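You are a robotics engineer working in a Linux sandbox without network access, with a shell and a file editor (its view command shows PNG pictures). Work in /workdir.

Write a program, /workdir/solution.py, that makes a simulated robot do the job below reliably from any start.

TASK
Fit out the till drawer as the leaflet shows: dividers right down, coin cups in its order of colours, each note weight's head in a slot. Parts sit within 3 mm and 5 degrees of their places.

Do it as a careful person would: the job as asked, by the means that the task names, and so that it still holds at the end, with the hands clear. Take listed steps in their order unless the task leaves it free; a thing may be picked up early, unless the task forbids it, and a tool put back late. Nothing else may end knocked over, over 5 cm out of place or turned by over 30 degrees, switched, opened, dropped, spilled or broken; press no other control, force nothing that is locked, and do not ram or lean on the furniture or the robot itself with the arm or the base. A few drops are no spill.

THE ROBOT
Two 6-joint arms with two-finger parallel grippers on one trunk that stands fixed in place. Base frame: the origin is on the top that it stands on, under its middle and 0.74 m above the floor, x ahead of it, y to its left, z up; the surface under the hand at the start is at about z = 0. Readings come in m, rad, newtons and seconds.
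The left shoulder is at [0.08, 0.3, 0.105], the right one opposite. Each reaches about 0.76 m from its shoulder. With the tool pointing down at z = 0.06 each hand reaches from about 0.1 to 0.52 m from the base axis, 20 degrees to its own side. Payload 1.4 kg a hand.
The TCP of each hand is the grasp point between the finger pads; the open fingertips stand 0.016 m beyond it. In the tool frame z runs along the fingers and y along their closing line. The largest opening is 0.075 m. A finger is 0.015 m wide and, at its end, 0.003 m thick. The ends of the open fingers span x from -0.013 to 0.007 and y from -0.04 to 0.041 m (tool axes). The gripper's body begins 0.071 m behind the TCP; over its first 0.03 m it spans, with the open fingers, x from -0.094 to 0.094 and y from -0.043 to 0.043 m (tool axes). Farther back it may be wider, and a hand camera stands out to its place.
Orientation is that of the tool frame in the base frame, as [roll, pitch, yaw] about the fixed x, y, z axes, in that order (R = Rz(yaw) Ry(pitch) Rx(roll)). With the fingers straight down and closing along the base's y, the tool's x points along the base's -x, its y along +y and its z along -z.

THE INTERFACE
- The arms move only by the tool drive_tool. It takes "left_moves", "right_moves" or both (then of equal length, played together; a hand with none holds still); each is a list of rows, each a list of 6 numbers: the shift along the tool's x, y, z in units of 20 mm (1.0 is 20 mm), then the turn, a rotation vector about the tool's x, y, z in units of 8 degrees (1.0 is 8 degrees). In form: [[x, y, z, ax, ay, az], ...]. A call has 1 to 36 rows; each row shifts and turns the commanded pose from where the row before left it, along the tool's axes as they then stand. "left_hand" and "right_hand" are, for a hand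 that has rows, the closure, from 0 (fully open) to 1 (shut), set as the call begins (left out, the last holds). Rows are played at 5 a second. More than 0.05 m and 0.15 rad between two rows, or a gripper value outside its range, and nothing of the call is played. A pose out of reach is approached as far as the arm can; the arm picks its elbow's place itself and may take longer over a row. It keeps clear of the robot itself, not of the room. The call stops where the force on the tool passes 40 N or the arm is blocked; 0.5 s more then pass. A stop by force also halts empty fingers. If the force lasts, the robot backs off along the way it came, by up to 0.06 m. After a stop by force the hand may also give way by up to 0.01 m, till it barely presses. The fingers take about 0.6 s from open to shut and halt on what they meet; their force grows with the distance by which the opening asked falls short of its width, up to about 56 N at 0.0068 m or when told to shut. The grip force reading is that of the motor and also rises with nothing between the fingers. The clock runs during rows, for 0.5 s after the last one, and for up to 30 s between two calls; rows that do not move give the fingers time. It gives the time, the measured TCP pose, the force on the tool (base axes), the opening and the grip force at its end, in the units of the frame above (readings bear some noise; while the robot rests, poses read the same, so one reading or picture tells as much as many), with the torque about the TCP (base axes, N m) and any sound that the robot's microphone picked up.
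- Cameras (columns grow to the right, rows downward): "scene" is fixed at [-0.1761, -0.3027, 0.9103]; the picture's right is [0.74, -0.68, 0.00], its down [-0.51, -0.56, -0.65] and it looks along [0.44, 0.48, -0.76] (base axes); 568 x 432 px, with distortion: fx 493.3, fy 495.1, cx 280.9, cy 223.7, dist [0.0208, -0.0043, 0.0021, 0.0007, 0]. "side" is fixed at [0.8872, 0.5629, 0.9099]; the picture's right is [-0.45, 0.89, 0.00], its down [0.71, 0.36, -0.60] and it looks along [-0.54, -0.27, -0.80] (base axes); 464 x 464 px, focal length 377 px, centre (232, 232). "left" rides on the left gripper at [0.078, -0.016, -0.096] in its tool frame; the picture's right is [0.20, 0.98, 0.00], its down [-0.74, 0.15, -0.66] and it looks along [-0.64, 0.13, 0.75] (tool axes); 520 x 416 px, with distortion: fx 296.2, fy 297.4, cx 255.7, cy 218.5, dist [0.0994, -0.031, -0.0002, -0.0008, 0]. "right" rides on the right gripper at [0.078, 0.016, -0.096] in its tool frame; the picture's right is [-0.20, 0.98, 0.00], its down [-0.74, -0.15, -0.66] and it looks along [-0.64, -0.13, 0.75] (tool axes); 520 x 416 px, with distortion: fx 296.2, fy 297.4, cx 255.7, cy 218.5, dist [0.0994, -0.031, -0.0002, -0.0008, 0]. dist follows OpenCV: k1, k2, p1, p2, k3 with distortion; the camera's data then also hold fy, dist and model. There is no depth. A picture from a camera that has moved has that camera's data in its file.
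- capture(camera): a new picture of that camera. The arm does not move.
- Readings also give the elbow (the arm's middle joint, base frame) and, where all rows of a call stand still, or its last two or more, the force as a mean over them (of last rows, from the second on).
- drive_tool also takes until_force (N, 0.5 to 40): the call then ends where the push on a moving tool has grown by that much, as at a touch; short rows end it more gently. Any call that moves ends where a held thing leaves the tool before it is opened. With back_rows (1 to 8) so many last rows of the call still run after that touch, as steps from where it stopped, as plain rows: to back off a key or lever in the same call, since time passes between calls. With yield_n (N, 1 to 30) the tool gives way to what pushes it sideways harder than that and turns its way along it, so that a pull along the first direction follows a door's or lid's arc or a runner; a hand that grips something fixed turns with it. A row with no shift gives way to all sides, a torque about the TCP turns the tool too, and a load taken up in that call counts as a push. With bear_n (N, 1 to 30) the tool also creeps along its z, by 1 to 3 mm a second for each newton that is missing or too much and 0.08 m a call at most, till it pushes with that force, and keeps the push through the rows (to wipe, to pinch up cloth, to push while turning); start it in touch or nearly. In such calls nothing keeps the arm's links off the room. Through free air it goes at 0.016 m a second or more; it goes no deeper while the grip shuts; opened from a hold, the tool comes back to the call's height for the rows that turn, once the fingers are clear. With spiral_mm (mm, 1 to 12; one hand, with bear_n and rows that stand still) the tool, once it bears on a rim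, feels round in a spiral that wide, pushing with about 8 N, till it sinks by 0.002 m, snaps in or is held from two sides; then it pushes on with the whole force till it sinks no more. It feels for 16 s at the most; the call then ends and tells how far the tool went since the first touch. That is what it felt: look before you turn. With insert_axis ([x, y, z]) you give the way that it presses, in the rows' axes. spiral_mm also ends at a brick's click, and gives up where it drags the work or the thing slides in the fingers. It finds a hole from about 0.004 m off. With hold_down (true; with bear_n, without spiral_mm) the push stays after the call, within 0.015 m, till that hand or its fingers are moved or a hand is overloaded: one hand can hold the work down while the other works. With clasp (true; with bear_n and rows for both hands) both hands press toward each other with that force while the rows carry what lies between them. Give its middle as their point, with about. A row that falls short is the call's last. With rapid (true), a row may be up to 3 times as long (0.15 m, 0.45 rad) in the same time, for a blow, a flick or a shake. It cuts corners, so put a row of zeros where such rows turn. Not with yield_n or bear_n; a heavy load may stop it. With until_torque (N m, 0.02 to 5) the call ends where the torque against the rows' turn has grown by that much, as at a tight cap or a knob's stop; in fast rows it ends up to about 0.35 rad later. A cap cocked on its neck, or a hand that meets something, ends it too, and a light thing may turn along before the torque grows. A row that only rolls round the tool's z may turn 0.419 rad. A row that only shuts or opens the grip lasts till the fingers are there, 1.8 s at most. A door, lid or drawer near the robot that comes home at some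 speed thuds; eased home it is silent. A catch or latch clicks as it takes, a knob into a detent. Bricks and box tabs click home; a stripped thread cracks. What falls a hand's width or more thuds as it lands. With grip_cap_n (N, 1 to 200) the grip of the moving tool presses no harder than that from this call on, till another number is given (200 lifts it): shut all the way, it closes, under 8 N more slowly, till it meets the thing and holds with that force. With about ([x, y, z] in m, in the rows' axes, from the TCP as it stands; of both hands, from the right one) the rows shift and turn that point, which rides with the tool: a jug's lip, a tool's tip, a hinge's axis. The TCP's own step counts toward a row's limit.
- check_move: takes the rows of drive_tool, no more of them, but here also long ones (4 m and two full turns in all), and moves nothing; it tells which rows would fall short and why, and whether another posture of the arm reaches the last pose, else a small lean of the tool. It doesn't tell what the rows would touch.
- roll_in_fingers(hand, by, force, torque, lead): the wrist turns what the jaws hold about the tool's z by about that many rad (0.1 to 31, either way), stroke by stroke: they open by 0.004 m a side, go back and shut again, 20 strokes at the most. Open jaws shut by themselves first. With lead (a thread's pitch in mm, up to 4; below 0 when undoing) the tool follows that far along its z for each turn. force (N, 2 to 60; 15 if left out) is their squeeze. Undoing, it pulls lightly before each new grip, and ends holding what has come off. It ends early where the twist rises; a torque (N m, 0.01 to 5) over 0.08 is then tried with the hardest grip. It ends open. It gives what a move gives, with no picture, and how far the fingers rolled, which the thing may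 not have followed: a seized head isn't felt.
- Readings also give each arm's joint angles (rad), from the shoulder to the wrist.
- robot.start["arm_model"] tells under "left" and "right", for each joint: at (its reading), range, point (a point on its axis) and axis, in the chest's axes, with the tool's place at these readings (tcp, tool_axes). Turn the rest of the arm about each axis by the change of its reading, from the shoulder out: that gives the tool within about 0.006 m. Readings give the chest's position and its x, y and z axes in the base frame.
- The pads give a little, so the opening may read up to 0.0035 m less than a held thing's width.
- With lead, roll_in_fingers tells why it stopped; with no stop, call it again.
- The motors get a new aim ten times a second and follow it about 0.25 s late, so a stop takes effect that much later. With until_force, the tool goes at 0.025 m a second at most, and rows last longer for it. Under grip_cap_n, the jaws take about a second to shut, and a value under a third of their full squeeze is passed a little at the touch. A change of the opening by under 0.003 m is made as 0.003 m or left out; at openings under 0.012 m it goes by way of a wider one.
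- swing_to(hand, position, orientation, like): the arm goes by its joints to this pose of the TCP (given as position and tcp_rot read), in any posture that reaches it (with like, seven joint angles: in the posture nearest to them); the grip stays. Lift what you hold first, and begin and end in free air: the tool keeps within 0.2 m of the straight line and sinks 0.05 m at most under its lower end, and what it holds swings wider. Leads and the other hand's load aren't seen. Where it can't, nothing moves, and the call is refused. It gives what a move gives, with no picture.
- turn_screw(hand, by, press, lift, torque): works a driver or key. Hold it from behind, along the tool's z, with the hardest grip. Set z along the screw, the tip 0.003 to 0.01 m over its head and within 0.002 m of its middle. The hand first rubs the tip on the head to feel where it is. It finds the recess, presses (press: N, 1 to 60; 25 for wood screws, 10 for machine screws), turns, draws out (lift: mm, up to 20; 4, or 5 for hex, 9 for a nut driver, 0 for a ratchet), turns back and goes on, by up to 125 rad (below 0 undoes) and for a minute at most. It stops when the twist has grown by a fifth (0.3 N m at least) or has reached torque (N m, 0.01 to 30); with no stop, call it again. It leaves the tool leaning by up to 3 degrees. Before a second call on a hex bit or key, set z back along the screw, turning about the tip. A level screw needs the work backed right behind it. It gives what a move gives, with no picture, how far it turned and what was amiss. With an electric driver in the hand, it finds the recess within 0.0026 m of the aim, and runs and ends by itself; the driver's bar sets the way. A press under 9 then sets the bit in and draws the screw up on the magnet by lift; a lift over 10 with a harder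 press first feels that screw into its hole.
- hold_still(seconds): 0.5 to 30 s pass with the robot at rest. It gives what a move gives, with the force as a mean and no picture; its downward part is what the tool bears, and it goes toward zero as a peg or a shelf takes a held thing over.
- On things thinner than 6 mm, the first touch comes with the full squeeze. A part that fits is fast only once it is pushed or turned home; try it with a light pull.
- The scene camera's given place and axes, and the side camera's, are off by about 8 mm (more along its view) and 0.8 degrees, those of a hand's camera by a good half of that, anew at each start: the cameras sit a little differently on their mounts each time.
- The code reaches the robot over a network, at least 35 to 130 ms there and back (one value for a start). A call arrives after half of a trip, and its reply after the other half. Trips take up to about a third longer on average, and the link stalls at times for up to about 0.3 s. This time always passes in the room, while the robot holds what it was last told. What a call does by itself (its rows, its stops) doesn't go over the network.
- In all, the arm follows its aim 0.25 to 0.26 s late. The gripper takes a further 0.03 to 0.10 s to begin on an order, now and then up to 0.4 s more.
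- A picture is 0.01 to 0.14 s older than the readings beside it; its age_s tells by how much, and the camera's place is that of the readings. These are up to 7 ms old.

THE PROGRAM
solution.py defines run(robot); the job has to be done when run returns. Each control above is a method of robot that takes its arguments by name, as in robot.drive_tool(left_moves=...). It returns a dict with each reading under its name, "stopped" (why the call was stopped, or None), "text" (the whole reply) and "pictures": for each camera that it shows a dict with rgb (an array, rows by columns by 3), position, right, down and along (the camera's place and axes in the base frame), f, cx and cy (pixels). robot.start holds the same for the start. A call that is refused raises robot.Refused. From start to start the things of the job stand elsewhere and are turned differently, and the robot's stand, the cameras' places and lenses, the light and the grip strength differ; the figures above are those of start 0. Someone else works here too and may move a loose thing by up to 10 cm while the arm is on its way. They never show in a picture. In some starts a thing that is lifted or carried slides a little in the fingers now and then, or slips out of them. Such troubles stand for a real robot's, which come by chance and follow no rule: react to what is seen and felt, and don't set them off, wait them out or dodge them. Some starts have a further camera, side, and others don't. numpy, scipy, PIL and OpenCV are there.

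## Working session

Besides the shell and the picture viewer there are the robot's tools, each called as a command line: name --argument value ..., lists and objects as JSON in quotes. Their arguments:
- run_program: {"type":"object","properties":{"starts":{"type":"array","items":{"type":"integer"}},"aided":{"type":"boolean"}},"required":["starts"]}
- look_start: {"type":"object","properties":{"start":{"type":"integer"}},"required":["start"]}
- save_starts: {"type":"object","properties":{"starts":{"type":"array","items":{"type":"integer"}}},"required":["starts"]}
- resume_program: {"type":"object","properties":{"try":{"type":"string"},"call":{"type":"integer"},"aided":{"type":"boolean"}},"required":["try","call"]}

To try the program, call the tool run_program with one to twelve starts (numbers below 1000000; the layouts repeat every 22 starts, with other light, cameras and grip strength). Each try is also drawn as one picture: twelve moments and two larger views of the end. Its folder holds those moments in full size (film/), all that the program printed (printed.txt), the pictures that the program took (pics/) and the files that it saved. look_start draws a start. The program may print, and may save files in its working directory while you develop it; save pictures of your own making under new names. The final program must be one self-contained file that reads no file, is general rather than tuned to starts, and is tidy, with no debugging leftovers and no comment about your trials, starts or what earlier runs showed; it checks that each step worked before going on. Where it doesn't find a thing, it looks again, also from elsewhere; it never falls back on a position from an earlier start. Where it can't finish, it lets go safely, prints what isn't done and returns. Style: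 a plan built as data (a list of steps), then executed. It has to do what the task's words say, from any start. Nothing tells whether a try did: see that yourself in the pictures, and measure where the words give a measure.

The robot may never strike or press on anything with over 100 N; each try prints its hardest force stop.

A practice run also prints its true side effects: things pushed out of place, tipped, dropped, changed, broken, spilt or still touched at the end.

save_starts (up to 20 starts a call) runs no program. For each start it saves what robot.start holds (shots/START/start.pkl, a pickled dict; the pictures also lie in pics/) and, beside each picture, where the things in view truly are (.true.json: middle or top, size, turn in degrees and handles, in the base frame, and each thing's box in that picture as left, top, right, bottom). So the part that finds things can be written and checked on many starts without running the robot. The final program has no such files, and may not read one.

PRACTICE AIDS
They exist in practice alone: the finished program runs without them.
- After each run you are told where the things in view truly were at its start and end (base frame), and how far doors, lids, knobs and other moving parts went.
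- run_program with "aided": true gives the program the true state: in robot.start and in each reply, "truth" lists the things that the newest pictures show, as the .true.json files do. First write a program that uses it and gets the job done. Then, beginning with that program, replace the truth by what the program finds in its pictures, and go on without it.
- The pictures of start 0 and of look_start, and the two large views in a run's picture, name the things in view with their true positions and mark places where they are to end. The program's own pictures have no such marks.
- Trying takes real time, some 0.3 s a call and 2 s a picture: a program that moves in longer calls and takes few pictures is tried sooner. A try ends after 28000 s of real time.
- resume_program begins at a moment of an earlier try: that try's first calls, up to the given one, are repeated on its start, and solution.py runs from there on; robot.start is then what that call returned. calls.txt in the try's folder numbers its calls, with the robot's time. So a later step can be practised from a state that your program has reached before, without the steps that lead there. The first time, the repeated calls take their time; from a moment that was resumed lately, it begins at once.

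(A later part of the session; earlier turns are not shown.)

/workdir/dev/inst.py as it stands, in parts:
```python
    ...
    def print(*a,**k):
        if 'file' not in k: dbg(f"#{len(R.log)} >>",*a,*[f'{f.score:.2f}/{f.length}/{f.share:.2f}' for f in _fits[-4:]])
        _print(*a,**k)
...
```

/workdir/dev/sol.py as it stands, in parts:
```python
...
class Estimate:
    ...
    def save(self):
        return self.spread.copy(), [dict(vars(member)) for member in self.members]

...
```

run_program --starts '[200,201,202,203,204,205,206,207,208,209,210,211]' --aided false

```text
start 200: the program ran to its end; ended at 1928 s after 965 calls; force stops 0; side effects: none; picture: runs/035_start200/film.png
truly, at the start (base frame, m): till drawer middle [0.308, -0.141, 0.033], turned -93.0 degrees; long divider middle [0.363, 0.283, 0.029], turned -12.0 degrees; short divider middle [0.353, 0.234, 0.029], turned -12.0 degrees; short divider middle [0.343, 0.185, 0.029], turned -12.0 degrees; short divider middle [0.333, 0.136, 0.029], turned -12.0 degrees; coin cup middle [0.32, -0.635, 0.019], turned -118.0 degrees; coin cup middle [0.263, -0.511, 0.019], turned 94.0 degrees; coin cup middle [0.047, -0.479, 0.019], turned -178.0 degrees; coin cup middle [0.249, -0.401, 0.019], turned -168.0 degrees; note weight middle [0.429, -0.417, 0.021], turned -87.0 degrees; note weight middle [0.567, -0.472, 0.021], turned -109.0 degrees; note weight middle [0.398, -0.54, 0.021], turned 91.0 degrees; note weight middle [0.581, -0.621, 0.021], turned 103.0 degrees; divider rack middle [0.348, 0.209, 0.009], turned -102.0 degrees
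truly, at the end (base frame, m): till drawer middle [0.305, -0.141, 0.033], turned -92.0 degrees; long divider middle [0.275, -0.139, 0.031], turned -92.0 degrees; short divider middle [0.321, -0.057, 0.031], turned -2.0 degrees; short divider middle [0.314, -0.225, 0.031], turned -2.0 degrees; short divider middle [0.318, -0.142, 0.031], turned -2.0 degrees; coin cup middle [0.245, -0.012, 0.027], turned -92.0 degrees; coin cup middle [0.24, -0.096, 0.027], turned 88.0 degrees; coin cup middle [0.237, -0.18, 0.027], turned -92.0 degrees; coin cup middle [0.233, -0.263, 0.027], turned -92.0 degrees; note weight middle [0.387, -0.186, 0.029], turned -92.0 degrees; note weight middle [0.384, -0.27, 0.029], turned -92.0 degrees; note weight middle [0.391, -0.102, 0.029], turned -93.0 degrees; note weight middle [0.394, -0.018, 0.029], turned -93.0 degrees; divider rack middle [0.348, 0.209, 0.009], turned -102.0 degrees
the note weights: the note weight cannot be fitted with this grip; trying again
the note weights: the note weight cannot be fitted with this grip; trying again
The drawer is fitted out.

start 201: the program ran to its end; ended at 1675 s after 744 calls; force stops 0; side effects: none; picture: runs/035_start201/film.png
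truly, at the start (base frame, m): till drawer middle [0.319, 0.142, 0.033], turned -94.0 degrees; long divider middle [0.354, 0.585, 0.029], turned -23.0 degrees; short divider middle [0.335, 0.538, 0.029], turned -23.0 degrees; short divider middle [0.316, 0.492, 0.029], turned -23.0 degrees; short divider middle [0.296, 0.446, 0.029], turned -23.0 degrees; coin cup middle [0.286, -0.215, 0.019], turned 94.0 degrees; coin cup middle [0.107, -0.129, 0.019], turned -84.0 degrees; coin cup middle [0.185, -0.328, 0.019], turned 25.0 degrees; coin cup middle [0.315, -0.116, 0.019], turned -84.0 degrees; note weight middle [0.448, -0.086, 0.021], turned -86.0 degrees; note weight middle [0.629, -0.064, 0.021], turned -86.0 degrees; note weight middle [0.391, -0.234, 0.021], turned 69.0 degrees; note weight middle [0.614, -0.184, 0.021], turned 55.0 degrees; divider rack middle [0.325, 0.515, 0.009], turned -113.0 degrees
truly, at the end (base frame, m): till drawer middle [0.319, 0.142, 0.033], turned -94.0 degrees; long divider middle [0.288, 0.144, 0.031], turned -94.0 degrees; short divider middle [0.325, 0.057, 0.031], turned -4.0 degrees; short divider middle [0.332, 0.141, 0.031], turned -4.0 degrees; short divider middle [0.337, 0.225, 0.031], turned -4.0 degrees; coin cup middle [0.262, 0.271, 0.027], turned 86.0 degrees; coin cup middle [0.256, 0.189, 0.027], turned 86.0 degrees; coin cup middle [0.249, 0.103, 0.027], turned 86.0 degrees; coin cup middle [0.243, 0.02, 0.027], turned -94.0 degrees; note weight middle [0.394, 0.011, 0.029], turned -95.0 degrees; note weight middle [0.4, 0.093, 0.029], turned -94.0 degrees; note weight middle [0.411, 0.263, 0.029], turned -95.0 degrees; note weight middle [0.406, 0.178, 0.029], turned -95.0 degrees; divider rack middle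 [0.325, 0.515, 0.009], turned -113.0 degrees
the coin cups: the yellow cup is not where it was; trying again
The drawer is fitted out.

start 202: the program ran to its end; ended at 1712 s after 791 calls; force stops 0; side effects: none; picture: runs/035_start202/film.png
truly, at the start (base frame, m): till drawer middle [0.314, 0.322, 0.033], turned 179.0 degrees; long divider middle [0.282, 0.678, 0.029], turned 15.0 degrees; short divider middle [0.295, 0.63, 0.029], turned 15.0 degrees; short divider middle [0.308, 0.582, 0.029], turned 15.0 degrees; short divider middle [0.321, 0.533, 0.029], turned 15.0 degrees; coin cup middle [0.36, -0.165, 0.019], turned -12.0 degrees; coin cup middle [0.225, 0.039, 0.019], turned -26.0 degrees; coin cup middle [0.232, -0.136, 0.019], turned 137.0 degrees; coin cup middle [0.373, 0.003, 0.019], turned -87.0 degrees; note weight middle [0.402, 0.102, 0.021], turned -87.0 degrees; note weight middle [0.555, 0.022, 0.021], turned -72.0 degrees; note weight middle [0.567, -0.052, 0.021], turned -102.0 degrees; note weight middle [0.549, -0.138, 0.021], turned -107.0 degrees; till drawer leaflet middle [0.677, 0.312, 0.133], turned -91.0 degrees; divider rack middle [0.301, 0.606, 0.009], turned -75.0 degrees
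truly, at the end (base frame, m): till drawer middle [0.314, 0.322, 0.033], turned 179.0 degrees; long divider middle [0.314, 0.351, 0.031], turned -1.0 degrees; short divider middle [0.23, 0.309, 0.031], turned -90.0 degrees; short divider middle [0.398, 0.308, 0.031], turned -91.0 degrees; short divider middle [0.314, 0.309, 0.031], turned -91.0 degrees; coin cup middle [0.44, 0.385, 0.027], turned 179.0 degrees; coin cup middle [0.356, 0.387, 0.027], turned 179.0 degrees; coin cup middle [0.273, 0.388, 0.027], turned 0.0 degrees; coin cup middle [0.188, 0.389, 0.027], turned -1.0 degrees; note weight middle [0.357, 0.237, 0.029], turned 177.0 degrees; note weight middle [0.441, 0.236, 0.029], turned 178.0 degrees; note weight middle [0.188, 0.239, 0.029], turned 179.0 degrees; note weight middle [0.272, 0.237, 0.029], turned 178.0 degrees; divider rack middle [0.303, 0.602, 0.009], turned -74.0 degrees
The drawer is fitted out.

start 203: the program ran to its end; ended at 1402 s after 676 calls; force stops 0; side effects: none; picture: runs/035_start203/film.png
truly, at the start (base frame, m): till drawer middle [0.301, 0.051, 0.033], turned -94.0 degrees; long divider middle [0.3, 0.47, 0.029], turned 24.0 degrees; short divider middle [0.321, 0.425, 0.029], turned 24.0 degrees; short divider middle [0.341, 0.379, 0.029], turned 24.0 degrees; short divider middle [0.361, 0.333, 0.029], turned 24.0 degrees; coin cup middle [0.362, -0.372, 0.019], turned -15.0 degrees; coin cup middle [0.179, -0.231, 0.019], turned 137.0 degrees; coin cup middle [0.231, -0.394, 0.019], turned 57.0 degrees; coin cup middle [0.283, -0.204, 0.019], turned -86.0 degrees; note weight middle [0.536, -0.183, 0.021], turned -95.0 degrees; note weight middle [0.431, -0.248, 0.021],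 turned 99.0 degrees; note weight middle [0.497, -0.31, 0.021], turned -97.0 degrees; note weight middle [0.546, -0.431, 0.021], turned -41.0 degrees; divider rack middle [0.331, 0.402, 0.009], turned -66.0 degrees; till drawer leaflet middle [0.624, 0.078, 0.133], turned -93.0 degrees
truly, at the end (base frame, m): till drawer middle [0.301, 0.051, 0.033], turned -94.0 degrees; long divider middle [0.271, 0.053, 0.031], turned -94.0 degrees; short divider middle [0.32, 0.134, 0.031], turned -4.0 degrees; short divider middle [0.314, 0.05, 0.031], turned -4.0 degrees; short divider middle [0.308, -0.034, 0.031], turned -4.0 degrees; coin cup middle [0.244, 0.181, 0.027], turned 86.0 degrees; coin cup middle [0.239, 0.096, 0.027], turned -94.0 degrees; coin cup middle [0.233, 0.013, 0.027], turned 86.0 degrees; coin cup middle [0.227, -0.071, 0.027], turned -94.0 degrees; note weight middle [0.388, 0.087, 0.029], turned -94.0 degrees; note weight middle [0.382, 0.003, 0.029], turned -93.0 degrees; note weight middle [0.377, -0.082, 0.029], turned -93.0 degrees; note weight middle [0.394, 0.171, 0.029], turned -95.0 degrees; divider rack middle [0.331, 0.402, 0.009], turned -66.0 degrees
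The drawer is fitted out.

start 204: the program ran to its end; ended at 1528 s after 695 calls; force stops 0; side effects: none; picture: runs/035_start204/film.png
truly, at the start (base frame, m): till drawer middle [0.269, 0.061, 0.033], turned -95.0 degrees; long divider middle [0.33, 0.471, 0.029], turned 5.0 degrees; short divider middle [0.334, 0.421, 0.029], turned 5.0 degrees; short divider middle [0.339, 0.372, 0.029], turned 5.0 degrees; short divider middle [0.344, 0.322, 0.029], turned 5.0 degrees; coin cup middle [0.376, -0.342, 0.019], turned -155.0 degrees; coin cup middle [0.171, -0.229, 0.019], turned -73.0 degrees; coin cup middle [0.265, -0.368, 0.019], turned -83.0 degrees; coin cup middle [0.282, -0.201, 0.019], turned -92.0 degrees; note weight middle [0.482, -0.163, 0.021], turned 90.0 degrees; note weight middle [0.502, -0.228, 0.021], turned -75.0 degrees; note weight middle [0.539, -0.301, 0.021], turned -69.0 degrees; note weight middle [0.499, -0.43, 0.021], turned -120.0 degrees; divider rack middle [0.337, 0.397, 0.009], turned -85.0 degrees; till drawer leaflet middle [0.606, 0.112, 0.133], turned -86.0 degrees
truly, at the end (base frame, m): till drawer middle [0.269, 0.061, 0.033], turned -95.0 degrees; long divider middle [0.239, 0.064, 0.031], turned -95.0 degrees; short divider middle [0.274, -0.024, 0.031], turned -5.0 degrees; short divider middle [0.282, 0.06, 0.031], turned -5.0 degrees; short divider middle [0.29, 0.144, 0.031], turned -5.0 degrees; coin cup middle [0.215, 0.194, 0.027], turned 85.0 degrees; coin cup middle [0.207, 0.109, 0.027], turned -95.0 degrees; coin cup middle [0.2, 0.025, 0.027], turned -95.0 degrees; coin cup middle [0.192, -0.058, 0.027], turned -96.0 degrees; note weight middle [0.365, 0.179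, 0.029], turned -95.0 degrees; note weight middle [0.341, -0.072, 0.029], turned -95.0 degrees; note weight middle [0.357, 0.096, 0.029], turned -95.0 degrees; note weight middle [0.349, 0.011, 0.029], turned -94.0 degrees; divider rack middle [0.337, 0.397, 0.009], turned -85.0 degrees
The drawer is fitted out.

start 205: the program ran to its end; ended at 1730 s after 771 calls; force stops 0; side effects: none; picture: runs/035_start205/film.png
truly, at the start (base frame, m): till drawer middle [0.274, 0.136, 0.033], turned -90.0 degrees; long divider middle [0.29, 0.575, 0.029], turned 16.0 degrees; short divider middle [0.303, 0.527, 0.029], turned 16.0 degrees; short divider middle [0.317, 0.478, 0.029], turned 16.0 degrees; short divider middle [0.331, 0.43, 0.029], turned 16.0 degrees; coin cup middle [0.369, -0.263, 0.019], turned 177.0 degrees; coin cup middle [0.107, -0.13, 0.019], turned 105.0 degrees; coin cup middle [0.224, -0.273, 0.019], turned -81.0 degrees; coin cup middle [0.273, -0.118, 0.019], turned 54.0 degrees; note weight middle [0.425, -0.105, 0.021], turned -83.0 degrees; note weight middle [0.551, -0.1, 0.021], turned -73.0 degrees; note weight middle [0.41, -0.188, 0.021], turned -95.0 degrees; note weight middle [0.455, -0.319, 0.021], turned -162.0 degrees; till drawer leaflet middle [0.549, 0.156, 0.133], turned -90.0 degrees; divider rack middle [0.31, 0.503, 0.009], turned -74.0 degrees
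truly, at the end (base frame, m): till drawer middle [0.274, 0.136, 0.033], turned -90.0 degrees; long divider middle [0.244, 0.136, 0.031], turned -90.0 degrees; short divider middle [0.287, 0.053, 0.031], turned 0.0 degrees; short divider middle [0.287, 0.136, 0.031], turned 0.0 degrees; short divider middle [0.287, 0.22, 0.031], turned 0.0 degrees; coin cup middle [0.208, 0.261, 0.027], turned -90.0 degrees; coin cup middle [0.208, 0.178, 0.027], turned -90.0 degrees; coin cup middle [0.208, 0.094, 0.027], turned -90.0 degrees; coin cup middle [0.209, 0.01, 0.027], turned 90.0 degrees; note weight middle [0.358, 0.178, 0.029], turned -90.0 degrees; note weight middle [0.358, 0.262, 0.029], turned -90.0 degrees; note weight middle [0.358, 0.01, 0.029], turned -89.0 degrees; note weight middle [0.358, 0.096, 0.029], turned -91.0 degrees; divider rack middle [0.31, 0.503, 0.009], turned -74.0 degrees
the short dividers: the short divider slipped out of the left hand; trying again
The drawer is fitted out.

start 206: the program ran to its end; ended at 1348 s after 658 calls; force stops 0; side effects: none; picture: runs/035_start206/film.png
truly, at the start (base frame, m): till drawer middle [0.304, -0.13, 0.033], turned -88.0 degrees; long divider middle [0.326, 0.26, 0.029], turned 15.0 degrees; short divider middle [0.339, 0.212, 0.029], turned 15.0 degrees; short divider middle [0.352, 0.163, 0.029], turned 15.0 degrees; short divider middle [0.365, 0.115, 0.029], turned 15.0 degrees; coin cup middle [0.336, -0.609, 0.019], turned 99.0 degrees; coin cup middle [0.118, -0.494, 0.019], turned 168.0 degrees; coin cup middle [0.053, -0.619, 0.019], turned 47.0 degrees; coin cup middle [0.22, -0.372, 0.019], turned -173.0 degrees; note weight middle [0.519, -0.465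, 0.021], turned 0.0 degrees; note weight middle [0.449, -0.356, 0.021], turned 102.0 degrees; note weight middle [0.418, -0.451, 0.021], turned -11.0 degrees; note weight middle [0.452, -0.639, 0.021], turned -134.0 degrees; divider rack middle [0.345, 0.188, 0.009], turned -75.0 degrees; till drawer leaflet middle [0.607, -0.096, 0.133], turned -89.0 degrees
truly, at the end (base frame, m): till drawer middle [0.304, -0.129, 0.033], turned -88.0 degrees; long divider middle [0.274, -0.13, 0.031], turned -88.0 degrees; short divider middle [0.315, -0.045, 0.031], turned 2.0 degrees; short divider middle [0.32, -0.213, 0.031], turned 2.0 degrees; short divider middle [0.317, -0.129, 0.031], turned 2.0 degrees; coin cup middle [0.235, -0.005, 0.027], turned 92.0 degrees; coin cup middle [0.237, -0.09, 0.027], turned -88.0 degrees; coin cup middle [0.238, -0.174, 0.027], turned 92.0 degrees; coin cup middle [0.242, -0.258, 0.027], turned -88.0 degrees; note weight middle [0.385, 0.0, 0.029], turned -89.0 degrees; note weight middle [0.388, -0.085, 0.029], turned -89.0 degrees; note weight middle [0.391, -0.254, 0.029], turned -88.0 degrees; note weight middle [0.389, -0.169, 0.029], turned -89.0 degrees; divider rack middle [0.345, 0.187, 0.009], turned -75.0 degrees
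The drawer is fitted out.

start 207: the program ran to its end; ended at 1661 s after 796 calls; force stops 0; side effects: none; picture: runs/035_start207/film.png
truly, at the start (base frame, m): till drawer middle [0.3, 0.161, 0.033], turned -95.0 degrees; long divider middle [0.366, 0.59, 0.029], turned -7.0 degrees; short divider middle [0.36, 0.54, 0.029], turned -7.0 degrees; short divider middle [0.353, 0.491, 0.029], turned -7.0 degrees; short divider middle [0.347, 0.441, 0.029], turned -7.0 degrees; coin cup middle [0.383, -0.343, 0.019], turned -152.0 degrees; coin cup middle [0.153, -0.123, 0.019], turned -69.0 degrees; coin cup middle [0.241, -0.284, 0.019], turned -125.0 degrees; coin cup middle [0.263, -0.166, 0.019], turned -95.0 degrees; note weight middle [0.448, -0.083, 0.021], turned 76.0 degrees; note weight middle [0.425, -0.139, 0.021], turned -91.0 degrees; note weight middle [0.374, -0.209, 0.021], turned 82.0 degrees; note weight middle [0.545, -0.238, 0.021], turned 173.0 degrees; divider rack middle [0.357, 0.516, 0.009], turned -97.0 degrees
truly, at the end (base frame, m): till drawer middle [0.299, 0.161, 0.033], turned -95.0 degrees; long divider middle [0.27, 0.163, 0.031], turned -95.0 degrees; short divider middle [0.305, 0.076, 0.031], turned -5.0 degrees; short divider middle [0.312, 0.159, 0.031], turned -5.0 degrees; short divider middle [0.32, 0.243, 0.031], turned -5.0 degrees; coin cup middle [0.246, 0.292, 0.027], turned -95.0 degrees; coin cup middle [0.238, 0.208, 0.027], turned -95.0 degrees; coin cup middle [0.231, 0.124, 0.027], turned -95.0 degrees; coin cup middle [0.223, 0.041, 0.027], turned -95.0 degrees; note weight middle [0.395, 0.278, 0.029], turned -95.0 degrees; note weight middle [0.372, 0.028, 0.029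], turned -96.0 degrees; note weight middle [0.387, 0.195, 0.029], turned -95.0 degrees; note weight middle [0.38, 0.112, 0.029], turned -96.0 degrees; divider rack middle [0.357, 0.516, 0.009], turned -97.0 degrees
The drawer is fitted out.

start 208: the program ran to its end; ended at 1371 s after 635 calls; force stops 0; side effects: none; picture: runs/035_start208/film.png
truly, at the start (base frame, m): till drawer middle [0.332, 0.326, 0.033], turned -7.0 degrees; long divider middle [0.27, 0.685, 0.029], turned 1.0 degrees; short divider middle [0.271, 0.635, 0.029], turned 1.0 degrees; short divider middle [0.271, 0.585, 0.029], turned 1.0 degrees; short divider middle [0.272, 0.535, 0.029], turned 1.0 degrees; coin cup middle [0.463, -0.12, 0.019], turned -133.0 degrees; coin cup middle [0.18, 0.003, 0.019], turned -83.0 degrees; coin cup middle [0.351, -0.135, 0.019], turned 161.0 degrees; coin cup middle [0.295, 0.033, 0.019], turned -16.0 degrees; note weight middle [0.493, 0.062, 0.021], turned -59.0 degrees; note weight middle [0.437, 0.13, 0.021], turned -91.0 degrees; note weight middle [0.454, -0.034, 0.021], turned -83.0 degrees; note weight middle [0.598, -0.128, 0.021], turned 74.0 degrees; till drawer leaflet middle [0.669, 0.253, 0.133], turned -94.0 degrees; divider rack middle [0.271, 0.61, 0.009], turned -89.0 degrees
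truly, at the end (base frame, m): till drawer middle [0.332, 0.326, 0.033], turned -7.0 degrees; long divider middle [0.328, 0.297, 0.031], turned -7.0 degrees; short divider middle [0.417, 0.33, 0.031], turned 84.0 degrees; short divider middle [0.25, 0.349, 0.031], turned 83.0 degrees; short divider middle [0.333, 0.339, 0.031], turned 83.0 degrees; coin cup middle [0.198, 0.276, 0.027], turned -7.0 degrees; coin cup middle [0.282, 0.265, 0.027], turned 173.0 degrees; coin cup middle [0.367, 0.256, 0.027], turned 174.0 degrees; coin cup middle [0.45, 0.247, 0.027], turned 173.0 degrees; note weight middle [0.384, 0.405, 0.029], turned -6.0 degrees; note weight middle [0.299, 0.415, 0.029], turned -7.0 degrees; note weight middle [0.467, 0.395, 0.029], turned -5.0 degrees; note weight middle [0.216, 0.424, 0.029], turned -6.0 degrees; divider rack middle [0.271, 0.61, 0.009], turned -89.0 degrees
The drawer is fitted out.

start 209: the program ran to its end; ended at 1212 s after 584 calls; force stops 0; side effects: none; picture: runs/035_start209/film.png
truly, at the start (base frame, m): till drawer middle [0.267, 0.002, 0.033], turned -82.0 degrees; long divider middle [0.259, 0.411, 0.029], turned -7.0 degrees; short divider middle [0.253, 0.362, 0.029], turned -7.0 degrees; short divider middle [0.246, 0.312, 0.029], turned -7.0 degrees; short divider middle [0.24, 0.263, 0.029], turned -7.0 degrees; coin cup middle [0.29, -0.448, 0.019], turned -28.0 degrees; coin cup middle [0.026, -0.133, 0.019], turned -100.0 degrees; coin cup middle [0.111, -0.489, 0.019], turned 80.0 degrees; coin cup middle [0.246, -0.273, 0.019], turned 163.0 degrees; note weight middle [0.434, -0.252, 0.021], turned -91.0 degrees; note weight middle [0.361, -0.362, 0.021], turned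 -107.0 degrees; note weight middle [0.513, -0.371, 0.021], turned 133.0 degrees; note weight middle [0.433, -0.49, 0.021], turned 95.0 degrees; divider rack middle [0.249, 0.337, 0.009], turned -97.0 degrees; till drawer leaflet middle [0.563, 0.011, 0.133], turned -87.0 degrees
truly, at the end (base frame, m): till drawer middle [0.267, 0.002, 0.033], turned -82.0 degrees; long divider middle [0.237, -0.002, 0.031], turned -82.0 degrees; short divider middle [0.268, 0.087, 0.031], turned 8.0 degrees; short divider middle [0.28, 0.004, 0.031], turned 8.0 degrees; short divider middle [0.291, -0.079, 0.031], turned 8.0 degrees; coin cup middle [0.184, 0.117, 0.027], turned 98.0 degrees; coin cup middle [0.195, 0.035, 0.027], turned -81.0 degrees; coin cup middle [0.207, -0.049, 0.027], turned 98.0 degrees; coin cup middle [0.22, -0.132, 0.027], turned 98.0 degrees; note weight middle [0.356, -0.028, 0.029], turned -81.0 degrees; note weight middle [0.369, -0.111, 0.029], turned -82.0 degrees; note weight middle [0.332, 0.139, 0.029], turned -82.0 degrees; note weight middle [0.344, 0.056, 0.029], turned -82.0 degrees; divider rack middle [0.249, 0.337, 0.009], turned -97.0 degrees
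The drawer is fitted out.

start 210: the program ran to its end; ended at 1492 s after 724 calls; force stops 0; side effects: none; picture: runs/035_start210/film.png
truly, at the start (base frame, m): till drawer middle [0.383, 0.31, 0.033], turned -88.0 degrees; long divider middle [0.253, 0.707, 0.029], turned 12.0 degrees; short divider middle [0.263, 0.658, 0.029], turned 12.0 degrees; short divider middle [0.274, 0.609, 0.029], turned 12.0 degrees; short divider middle [0.284, 0.56, 0.029], turned 12.0 degrees; coin cup middle [0.354, -0.109, 0.019], turned -109.0 degrees; coin cup middle [0.148, 0.041, 0.019], turned -52.0 degrees; coin cup middle [0.129, -0.092, 0.019], turned -137.0 degrees; coin cup middle [0.345, 0.048, 0.019], turned -113.0 degrees; note weight middle [0.473, 0.065, 0.021], turned -82.0 degrees; note weight middle [0.526, -0.004, 0.021], turned -98.0 degrees; note weight middle [0.485, -0.057, 0.021], turned -103.0 degrees; note weight middle [0.627, -0.163, 0.021], turned -34.0 degrees; till drawer leaflet middle [0.672, 0.25, 0.133], turned -87.0 degrees; divider rack middle [0.268, 0.634, 0.009], turned -78.0 degrees
truly, at the end (base frame, m): till drawer middle [0.383, 0.31, 0.033], turned -88.0 degrees; long divider middle [0.353, 0.309, 0.031], turned -88.0 degrees; short divider middle [0.399, 0.226, 0.031], turned 2.0 degrees; short divider middle [0.393, 0.394, 0.031], turned 2.0 degrees; short divider middle [0.396, 0.31, 0.031], turned 2.0 degrees; coin cup middle [0.313, 0.433, 0.027], turned -88.0 degrees; coin cup middle [0.316, 0.349, 0.027], turned 92.0 degrees; coin cup middle [0.318, 0.265, 0.027], turned -88.0 degrees; coin cup middle [0.323, 0.182, 0.027], turned -88.0 degrees; note weight middle [0.469, 0.27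, 0.029], turned -87.0 degrees; note weight middle [0.466, 0.355, 0.029], turned -87.0 degrees; note weight middle [0.472, 0.187, 0.029], turned -87.0 degrees; note weight middle [0.462, 0.439, 0.029], turned -88.0 degrees; divider rack middle [0.269, 0.633, 0.009], turned -78.0 degrees
The drawer is fitted out.

start 211: the program ran to its end; ended at 1623 s after 738 calls; force stops 0; side effects: none; picture: runs/035_start211/film.png
truly, at the start (base frame, m): till drawer middle [0.328, 0.165, 0.033], turned -91.0 degrees; long divider middle [0.358, 0.561, 0.029], turned -4.0 degrees; short divider middle [0.354, 0.511, 0.029], turned -4.0 degrees; short divider middle [0.351, 0.461, 0.029], turned -4.0 degrees; short divider middle [0.347, 0.411, 0.029], turned -4.0 degrees; coin cup middle [0.281, -0.276, 0.019], turned 36.0 degrees; coin cup middle [0.107, -0.147, 0.019], turned -116.0 degrees; coin cup middle [0.166, -0.271, 0.019], turned -63.0 degrees; coin cup middle [0.28, -0.085, 0.019], turned -151.0 degrees; note weight middle [0.434, -0.092, 0.021], turned -81.0 degrees; note weight middle [0.321, -0.176, 0.021], turned -78.0 degrees; note weight middle [0.543, -0.184, 0.021], turned 127.0 degrees; note weight middle [0.379, -0.293, 0.021], turned -6.0 degrees; divider rack middle [0.353, 0.486, 0.009], turned -94.0 degrees; till drawer leaflet middle [0.626, 0.117, 0.133], turned -87.0 degrees
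truly, at the end (base frame, m): till drawer middle [0.327, 0.165, 0.033], turned -91.0 degrees; long divider middle [0.297, 0.165, 0.031], turned -91.0 degrees; short divider middle [0.339, 0.081, 0.031], turned -1.0 degrees; short divider middle [0.34, 0.165, 0.031], turned -1.0 degrees; short divider middle [0.341, 0.249, 0.031], turned -1.0 degrees; coin cup middle [0.262, 0.292, 0.027], turned 90.0 degrees; coin cup middle [0.261, 0.207, 0.027], turned -90.0 degrees; coin cup middle [0.26, 0.124, 0.027], turned 90.0 degrees; coin cup middle [0.259, 0.04, 0.027], turned -91.0 degrees; note weight middle [0.412, 0.206, 0.029], turned -90.0 degrees; note weight middle [0.41, 0.039, 0.029], turned -92.0 degrees; note weight middle [0.411, 0.122, 0.029], turned -91.0 degrees; note weight middle [0.413, 0.291, 0.029], turned -92.0 degrees; divider rack middle [0.353, 0.487, 0.009], turned -94.0 degrees
The drawer is fitted out.
```

```bash
cd /workdir && cp solution.py dev/solution_035.py && ls runs/035_start205 runs/035_start205/film | head -40; cat runs/035_start205/printed.txt; tail -3 runs/035_start205/calls.txt | cut -c1-200; du -sh runs; df -h . | tail -1
```

```text
runs/035_start205:
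calls.txt
film
film.png
pics
printed.txt
solution.py

runs/035_start205/film:
00_0s.png
01_56s.png
02_93s.png
03_155s.png
04_258s.png
05_405s.png
06_568s.png
07_786s.png
08_974s.png
09_1201s.png
10_1404s.png
11_1730s.png
the short dividers: the short divider slipped out of the left hand; trying again
The drawer is fitted out.
769 1721.3 s drive_tool
770 1729.1 s drive_tool
771 1729.9 s drive_tool
7.5G	runs
/dev/vda        252G   10G   72G  13% /
```

View /workdir/runs/035_start205/film.png

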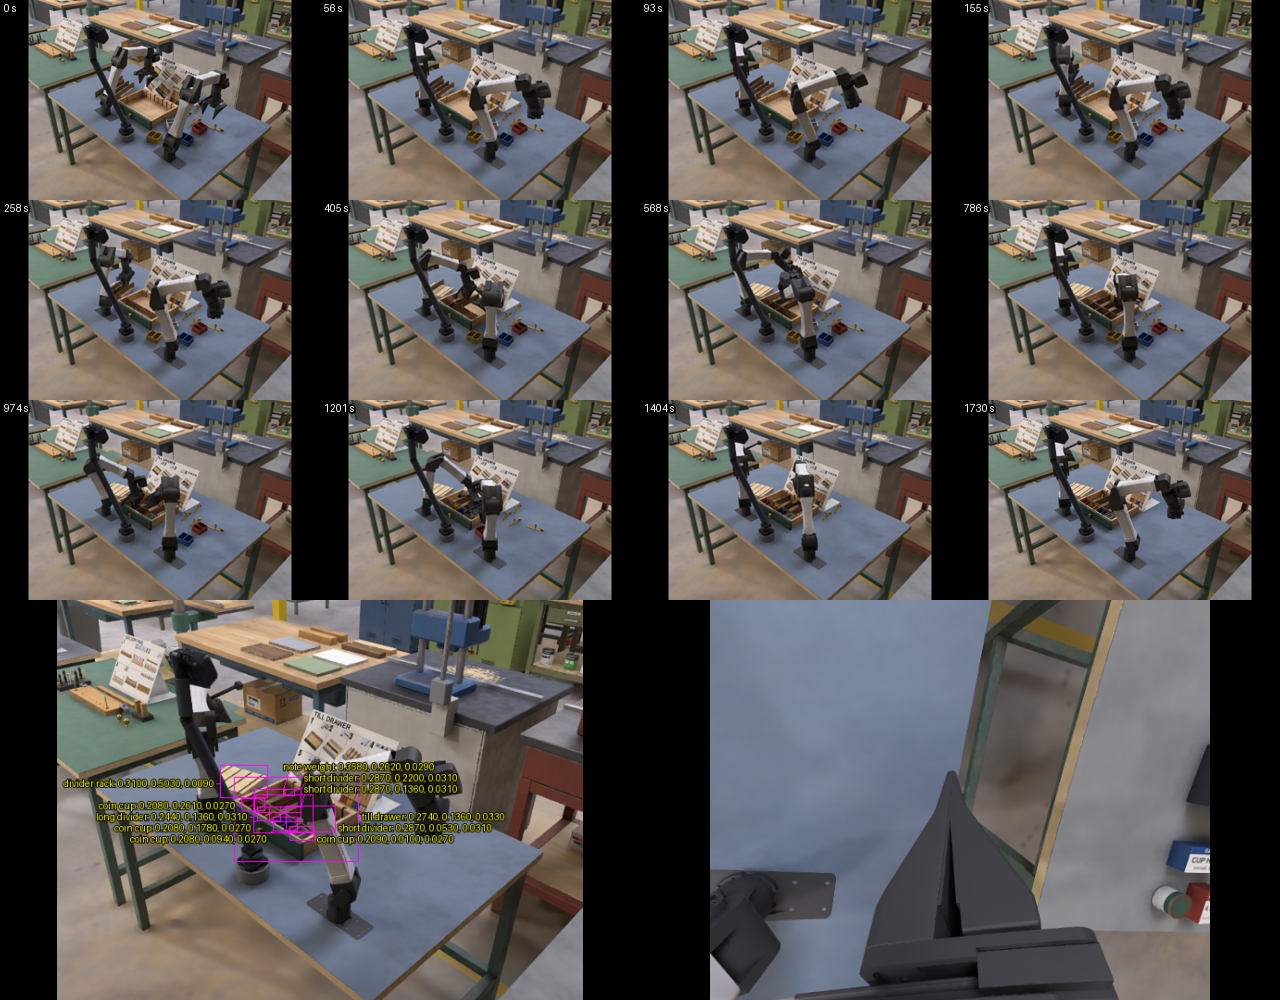

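```bash
cd /workdir && cat > dev/meas.py <<'EOF'
"""meas.py FILE: lines 'start: x y yaw; ...' in mm (drawer, long, 3 short, 4 cups in listed order, 4 weights)"""
import sys, numpy as np
for line in open(sys.argv[1]):
    name,rest=line.split(':'); P=np.array([[float(v) for v in p.split()] for p in rest.split(';')])
    assert P.shape==(13,3),name
    seats=[[(0,-43,0,180)]]+[[(x,0,90,360) for x in(-84,0,84)]]*3+[[(x,-79,0,180)] for x in(-126,-42,42,126)]+[[(x,70.9,0,360) for x in(-126,-42,42,126)]]*4
    def offs(yaw):
        c,s=np.cos(np.radians(yaw)),np.sin(np.radians(yaw)); out=[]
        for p,S in zip(P[1:],seats):
            d=p[:2]-P[0,:2]; l=np.array([c*d[0]+s*d[1],-s*d[0]+c*d[1]-13])
            k=min(range(len(S)),key=lambda i:np.hypot(*(l-S[i][:2]))); m=S[k][3]
            out.append((np.hypot(*(l-S[k][:2])),abs((p[2]-yaw-S[k][2]+m/2)%m-m/2),k))
        return np.array(out)
    o=min((offs(P[0,2]+e) for e in np.linspace(-.5,.5,11)),key=lambda o:(o[:8,0]**2).sum())
    print(name,'max mm: div %.1f cup %.1f weight %.1f'%(o[:4,0].max(),o[4:8,0].max(),o[8:,0].max()),'max deg %.1f'%o[:,1].max(),'distinct',len(set(o[1:4,2])),len(set(o[8:,2])),'| rounded yaw: %.1f'%offs(P[0,2])[:,0].max())
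EOF
cat > dev/e035.txt <<'EOF'
200: 305 -141 -92;275 -139 -92;321 -57 -2;314 -225 -2;318 -142 -2;245 -12 -92;240 -96 88;237 -180 -92;233 -263 -92;387 -186 -92;384 -270 -92;391 -102 -93;394 -18 -93
201: 319 142 -94;288 144 -94;325 57 -4;332 141 -4;337 225 -4;262 271 86;256 189 86;249 103 86;243 20 -94;394 11 -95;400 93 -94;411 263 -95;406 178 -95
202: 314 322 179;314 351 -1;230 309 -90;398 308 -91;314 309 -91;440 385 179;356 387 179;273 388 0;188 389 -1;357 237 177;441 236 178;188 239 179;272 237 178
203: 301 51 -94;271 53 -94;320 134 -4;314 50 -4;308 -34 -4;244 181 86;239 96 -94;233 13 86;227 -71 -94;388 87 -94;382 3 -93;377 -82 -93;394 171 -95
204: 269 61 -95;239 64 -95;274 -24 -5;282 60 -5;290 144 -5;215 194 85;207 109 -95;200 25 -95;192 -58 -96;365 179 -95;341 -72 -95;357 96 -95;349 11 -94
205: 274 136 -90;244 136 -90;287 53 0;287 136 0;287 220 0;208 261 -90;208 178 -90;208 94 -90;209 10 90;358 178 -90;358 262 -90;358 10 -89;358 96 -91
206: 304 -129 -88;274 -130 -88;315 -45 2;320 -213 2;317 -129 2;235 -5 92;237 -90 -88;238 -174 92;242 -258 -88;385 0 -89;388 -85 -89;391 -254 -88;389 -169 -89
207: 299 161 -95;270 163 -95;305 76 -5;312 159 -5;320 243 -5;246 292 -95;238 208 -95;231 124 -95;223 41 -95;395 278 -95;372 28 -96;387 195 -95;380 112 -96
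208: 332 326 -7;328 297 -7;417 330 84;250 349 83;333 339 83;198 276 -7;282 265 173;367 256 174;450 247 173;384 405 -6;299 415 -7;467 395 -5;216 424 -6
209: 267 2 -82;237 -2 -82;268 87 8;280 4 8;291 -79 8;184 117 98;195 35 -81;207 -49 98;220 -132 98;356 -28 -81;369 -111 -82;332 139 -82;344 56 -82
210: 383 310 -88;353 309 -88;399 226 2;393 394 2;396 310 2;313 433 -88;316 349 92;318 265 -88;323 182 -88;469 270 -87;466 355 -87;472 187 -87;462 439 -88
211: 327 165 -91;297 165 -91;339 81 -1;340 165 -1;341 249 -1;262 292 90;261 207 -90;260 124 90;259 40 -91;412 206 -90;410 39 -92;411 122 -91;413 291 -92
EOF
python dev/meas.py dev/e035.txt; ls runs/035_start205/pics | tail -8
```

```text
200 max mm: div 0.9 cup 1.2 weight 0.9 max deg 0.5 distinct 3 4 | rounded yaw: 2.3
201 max mm: div 1.1 cup 2.1 weight 1.3 max deg 1.0 distinct 3 4 | rounded yaw: 2.1
202 max mm: div 1.0 cup 1.8 weight 2.0 max deg 2.4 distinct 3 4 | rounded yaw: 2.5
203 max mm: div 0.5 cup 1.7 weight 1.8 max deg 1.2 distinct 3 4 | rounded yaw: 1.8
204 max mm: div 0.6 cup 1.4 weight 1.2 max deg 1.4 distinct 3 4 | rounded yaw: 1.9
205 max mm: div 1.0 cup 0.9 weight 1.7 max deg 1.2 distinct 3 4 | rounded yaw: 2.0
206 max mm: div 0.7 cup 1.7 weight 1.9 max deg 0.8 distinct 3 4 | rounded yaw: 2.4
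207 max mm: div 1.1 cup 1.8 weight 1.9 max deg 1.0 distinct 3 4 | rounded yaw: 1.9
208 max mm: div 1.0 cup 1.7 weight 1.2 max deg 1.6 distinct 3 4 | rounded yaw: 2.1
209 max mm: div 0.8 cup 1.0 weight 1.2 max deg 0.9 distinct 3 4 | rounded yaw: 1.4
210 max mm: div 0.6 cup 1.2 weight 1.4 max deg 0.8 distinct 3 4 | rounded yaw: 1.6
211 max mm: div 0.4 cup 1.0 weight 1.2 max deg 1.3 distinct 3 4 | rounded yaw: 2.0
821_left.json
821_left.png
822_right.json
822_right.png
826_left.json
826_left.png
827_right.json
827_right.png
```

```bash
cd /workdir && cat > dev/lastpics.py <<'EOF'
import sys,glob,re
from PIL import Image, ImageDraw
ds=sorted(glob.glob(f'/workdir/runs/{sys.argv[1]}'))
W,H=390,312; M=Image.new('RGB',(W*4,H*((len(ds)+3)//4)))
for i,d in enumerate(ds):
    fs=sorted(glob.glob(d+'/pics/*.png'),key=lambda f:int(re.findall(r'(\d+)_\w+\.png',f)[0]))
    im=Image.open(fs[-1]).resize((W,H)); ImageDraw.Draw(im).text((4,4),d.split('/')[-1],fill='yellow'); M.paste(im,(i%4*W,i//4*H))
M.save('/workdir/dev/m.png')
EOF
python dev/lastpics.py '035_*'
```

```text
(no output)
```

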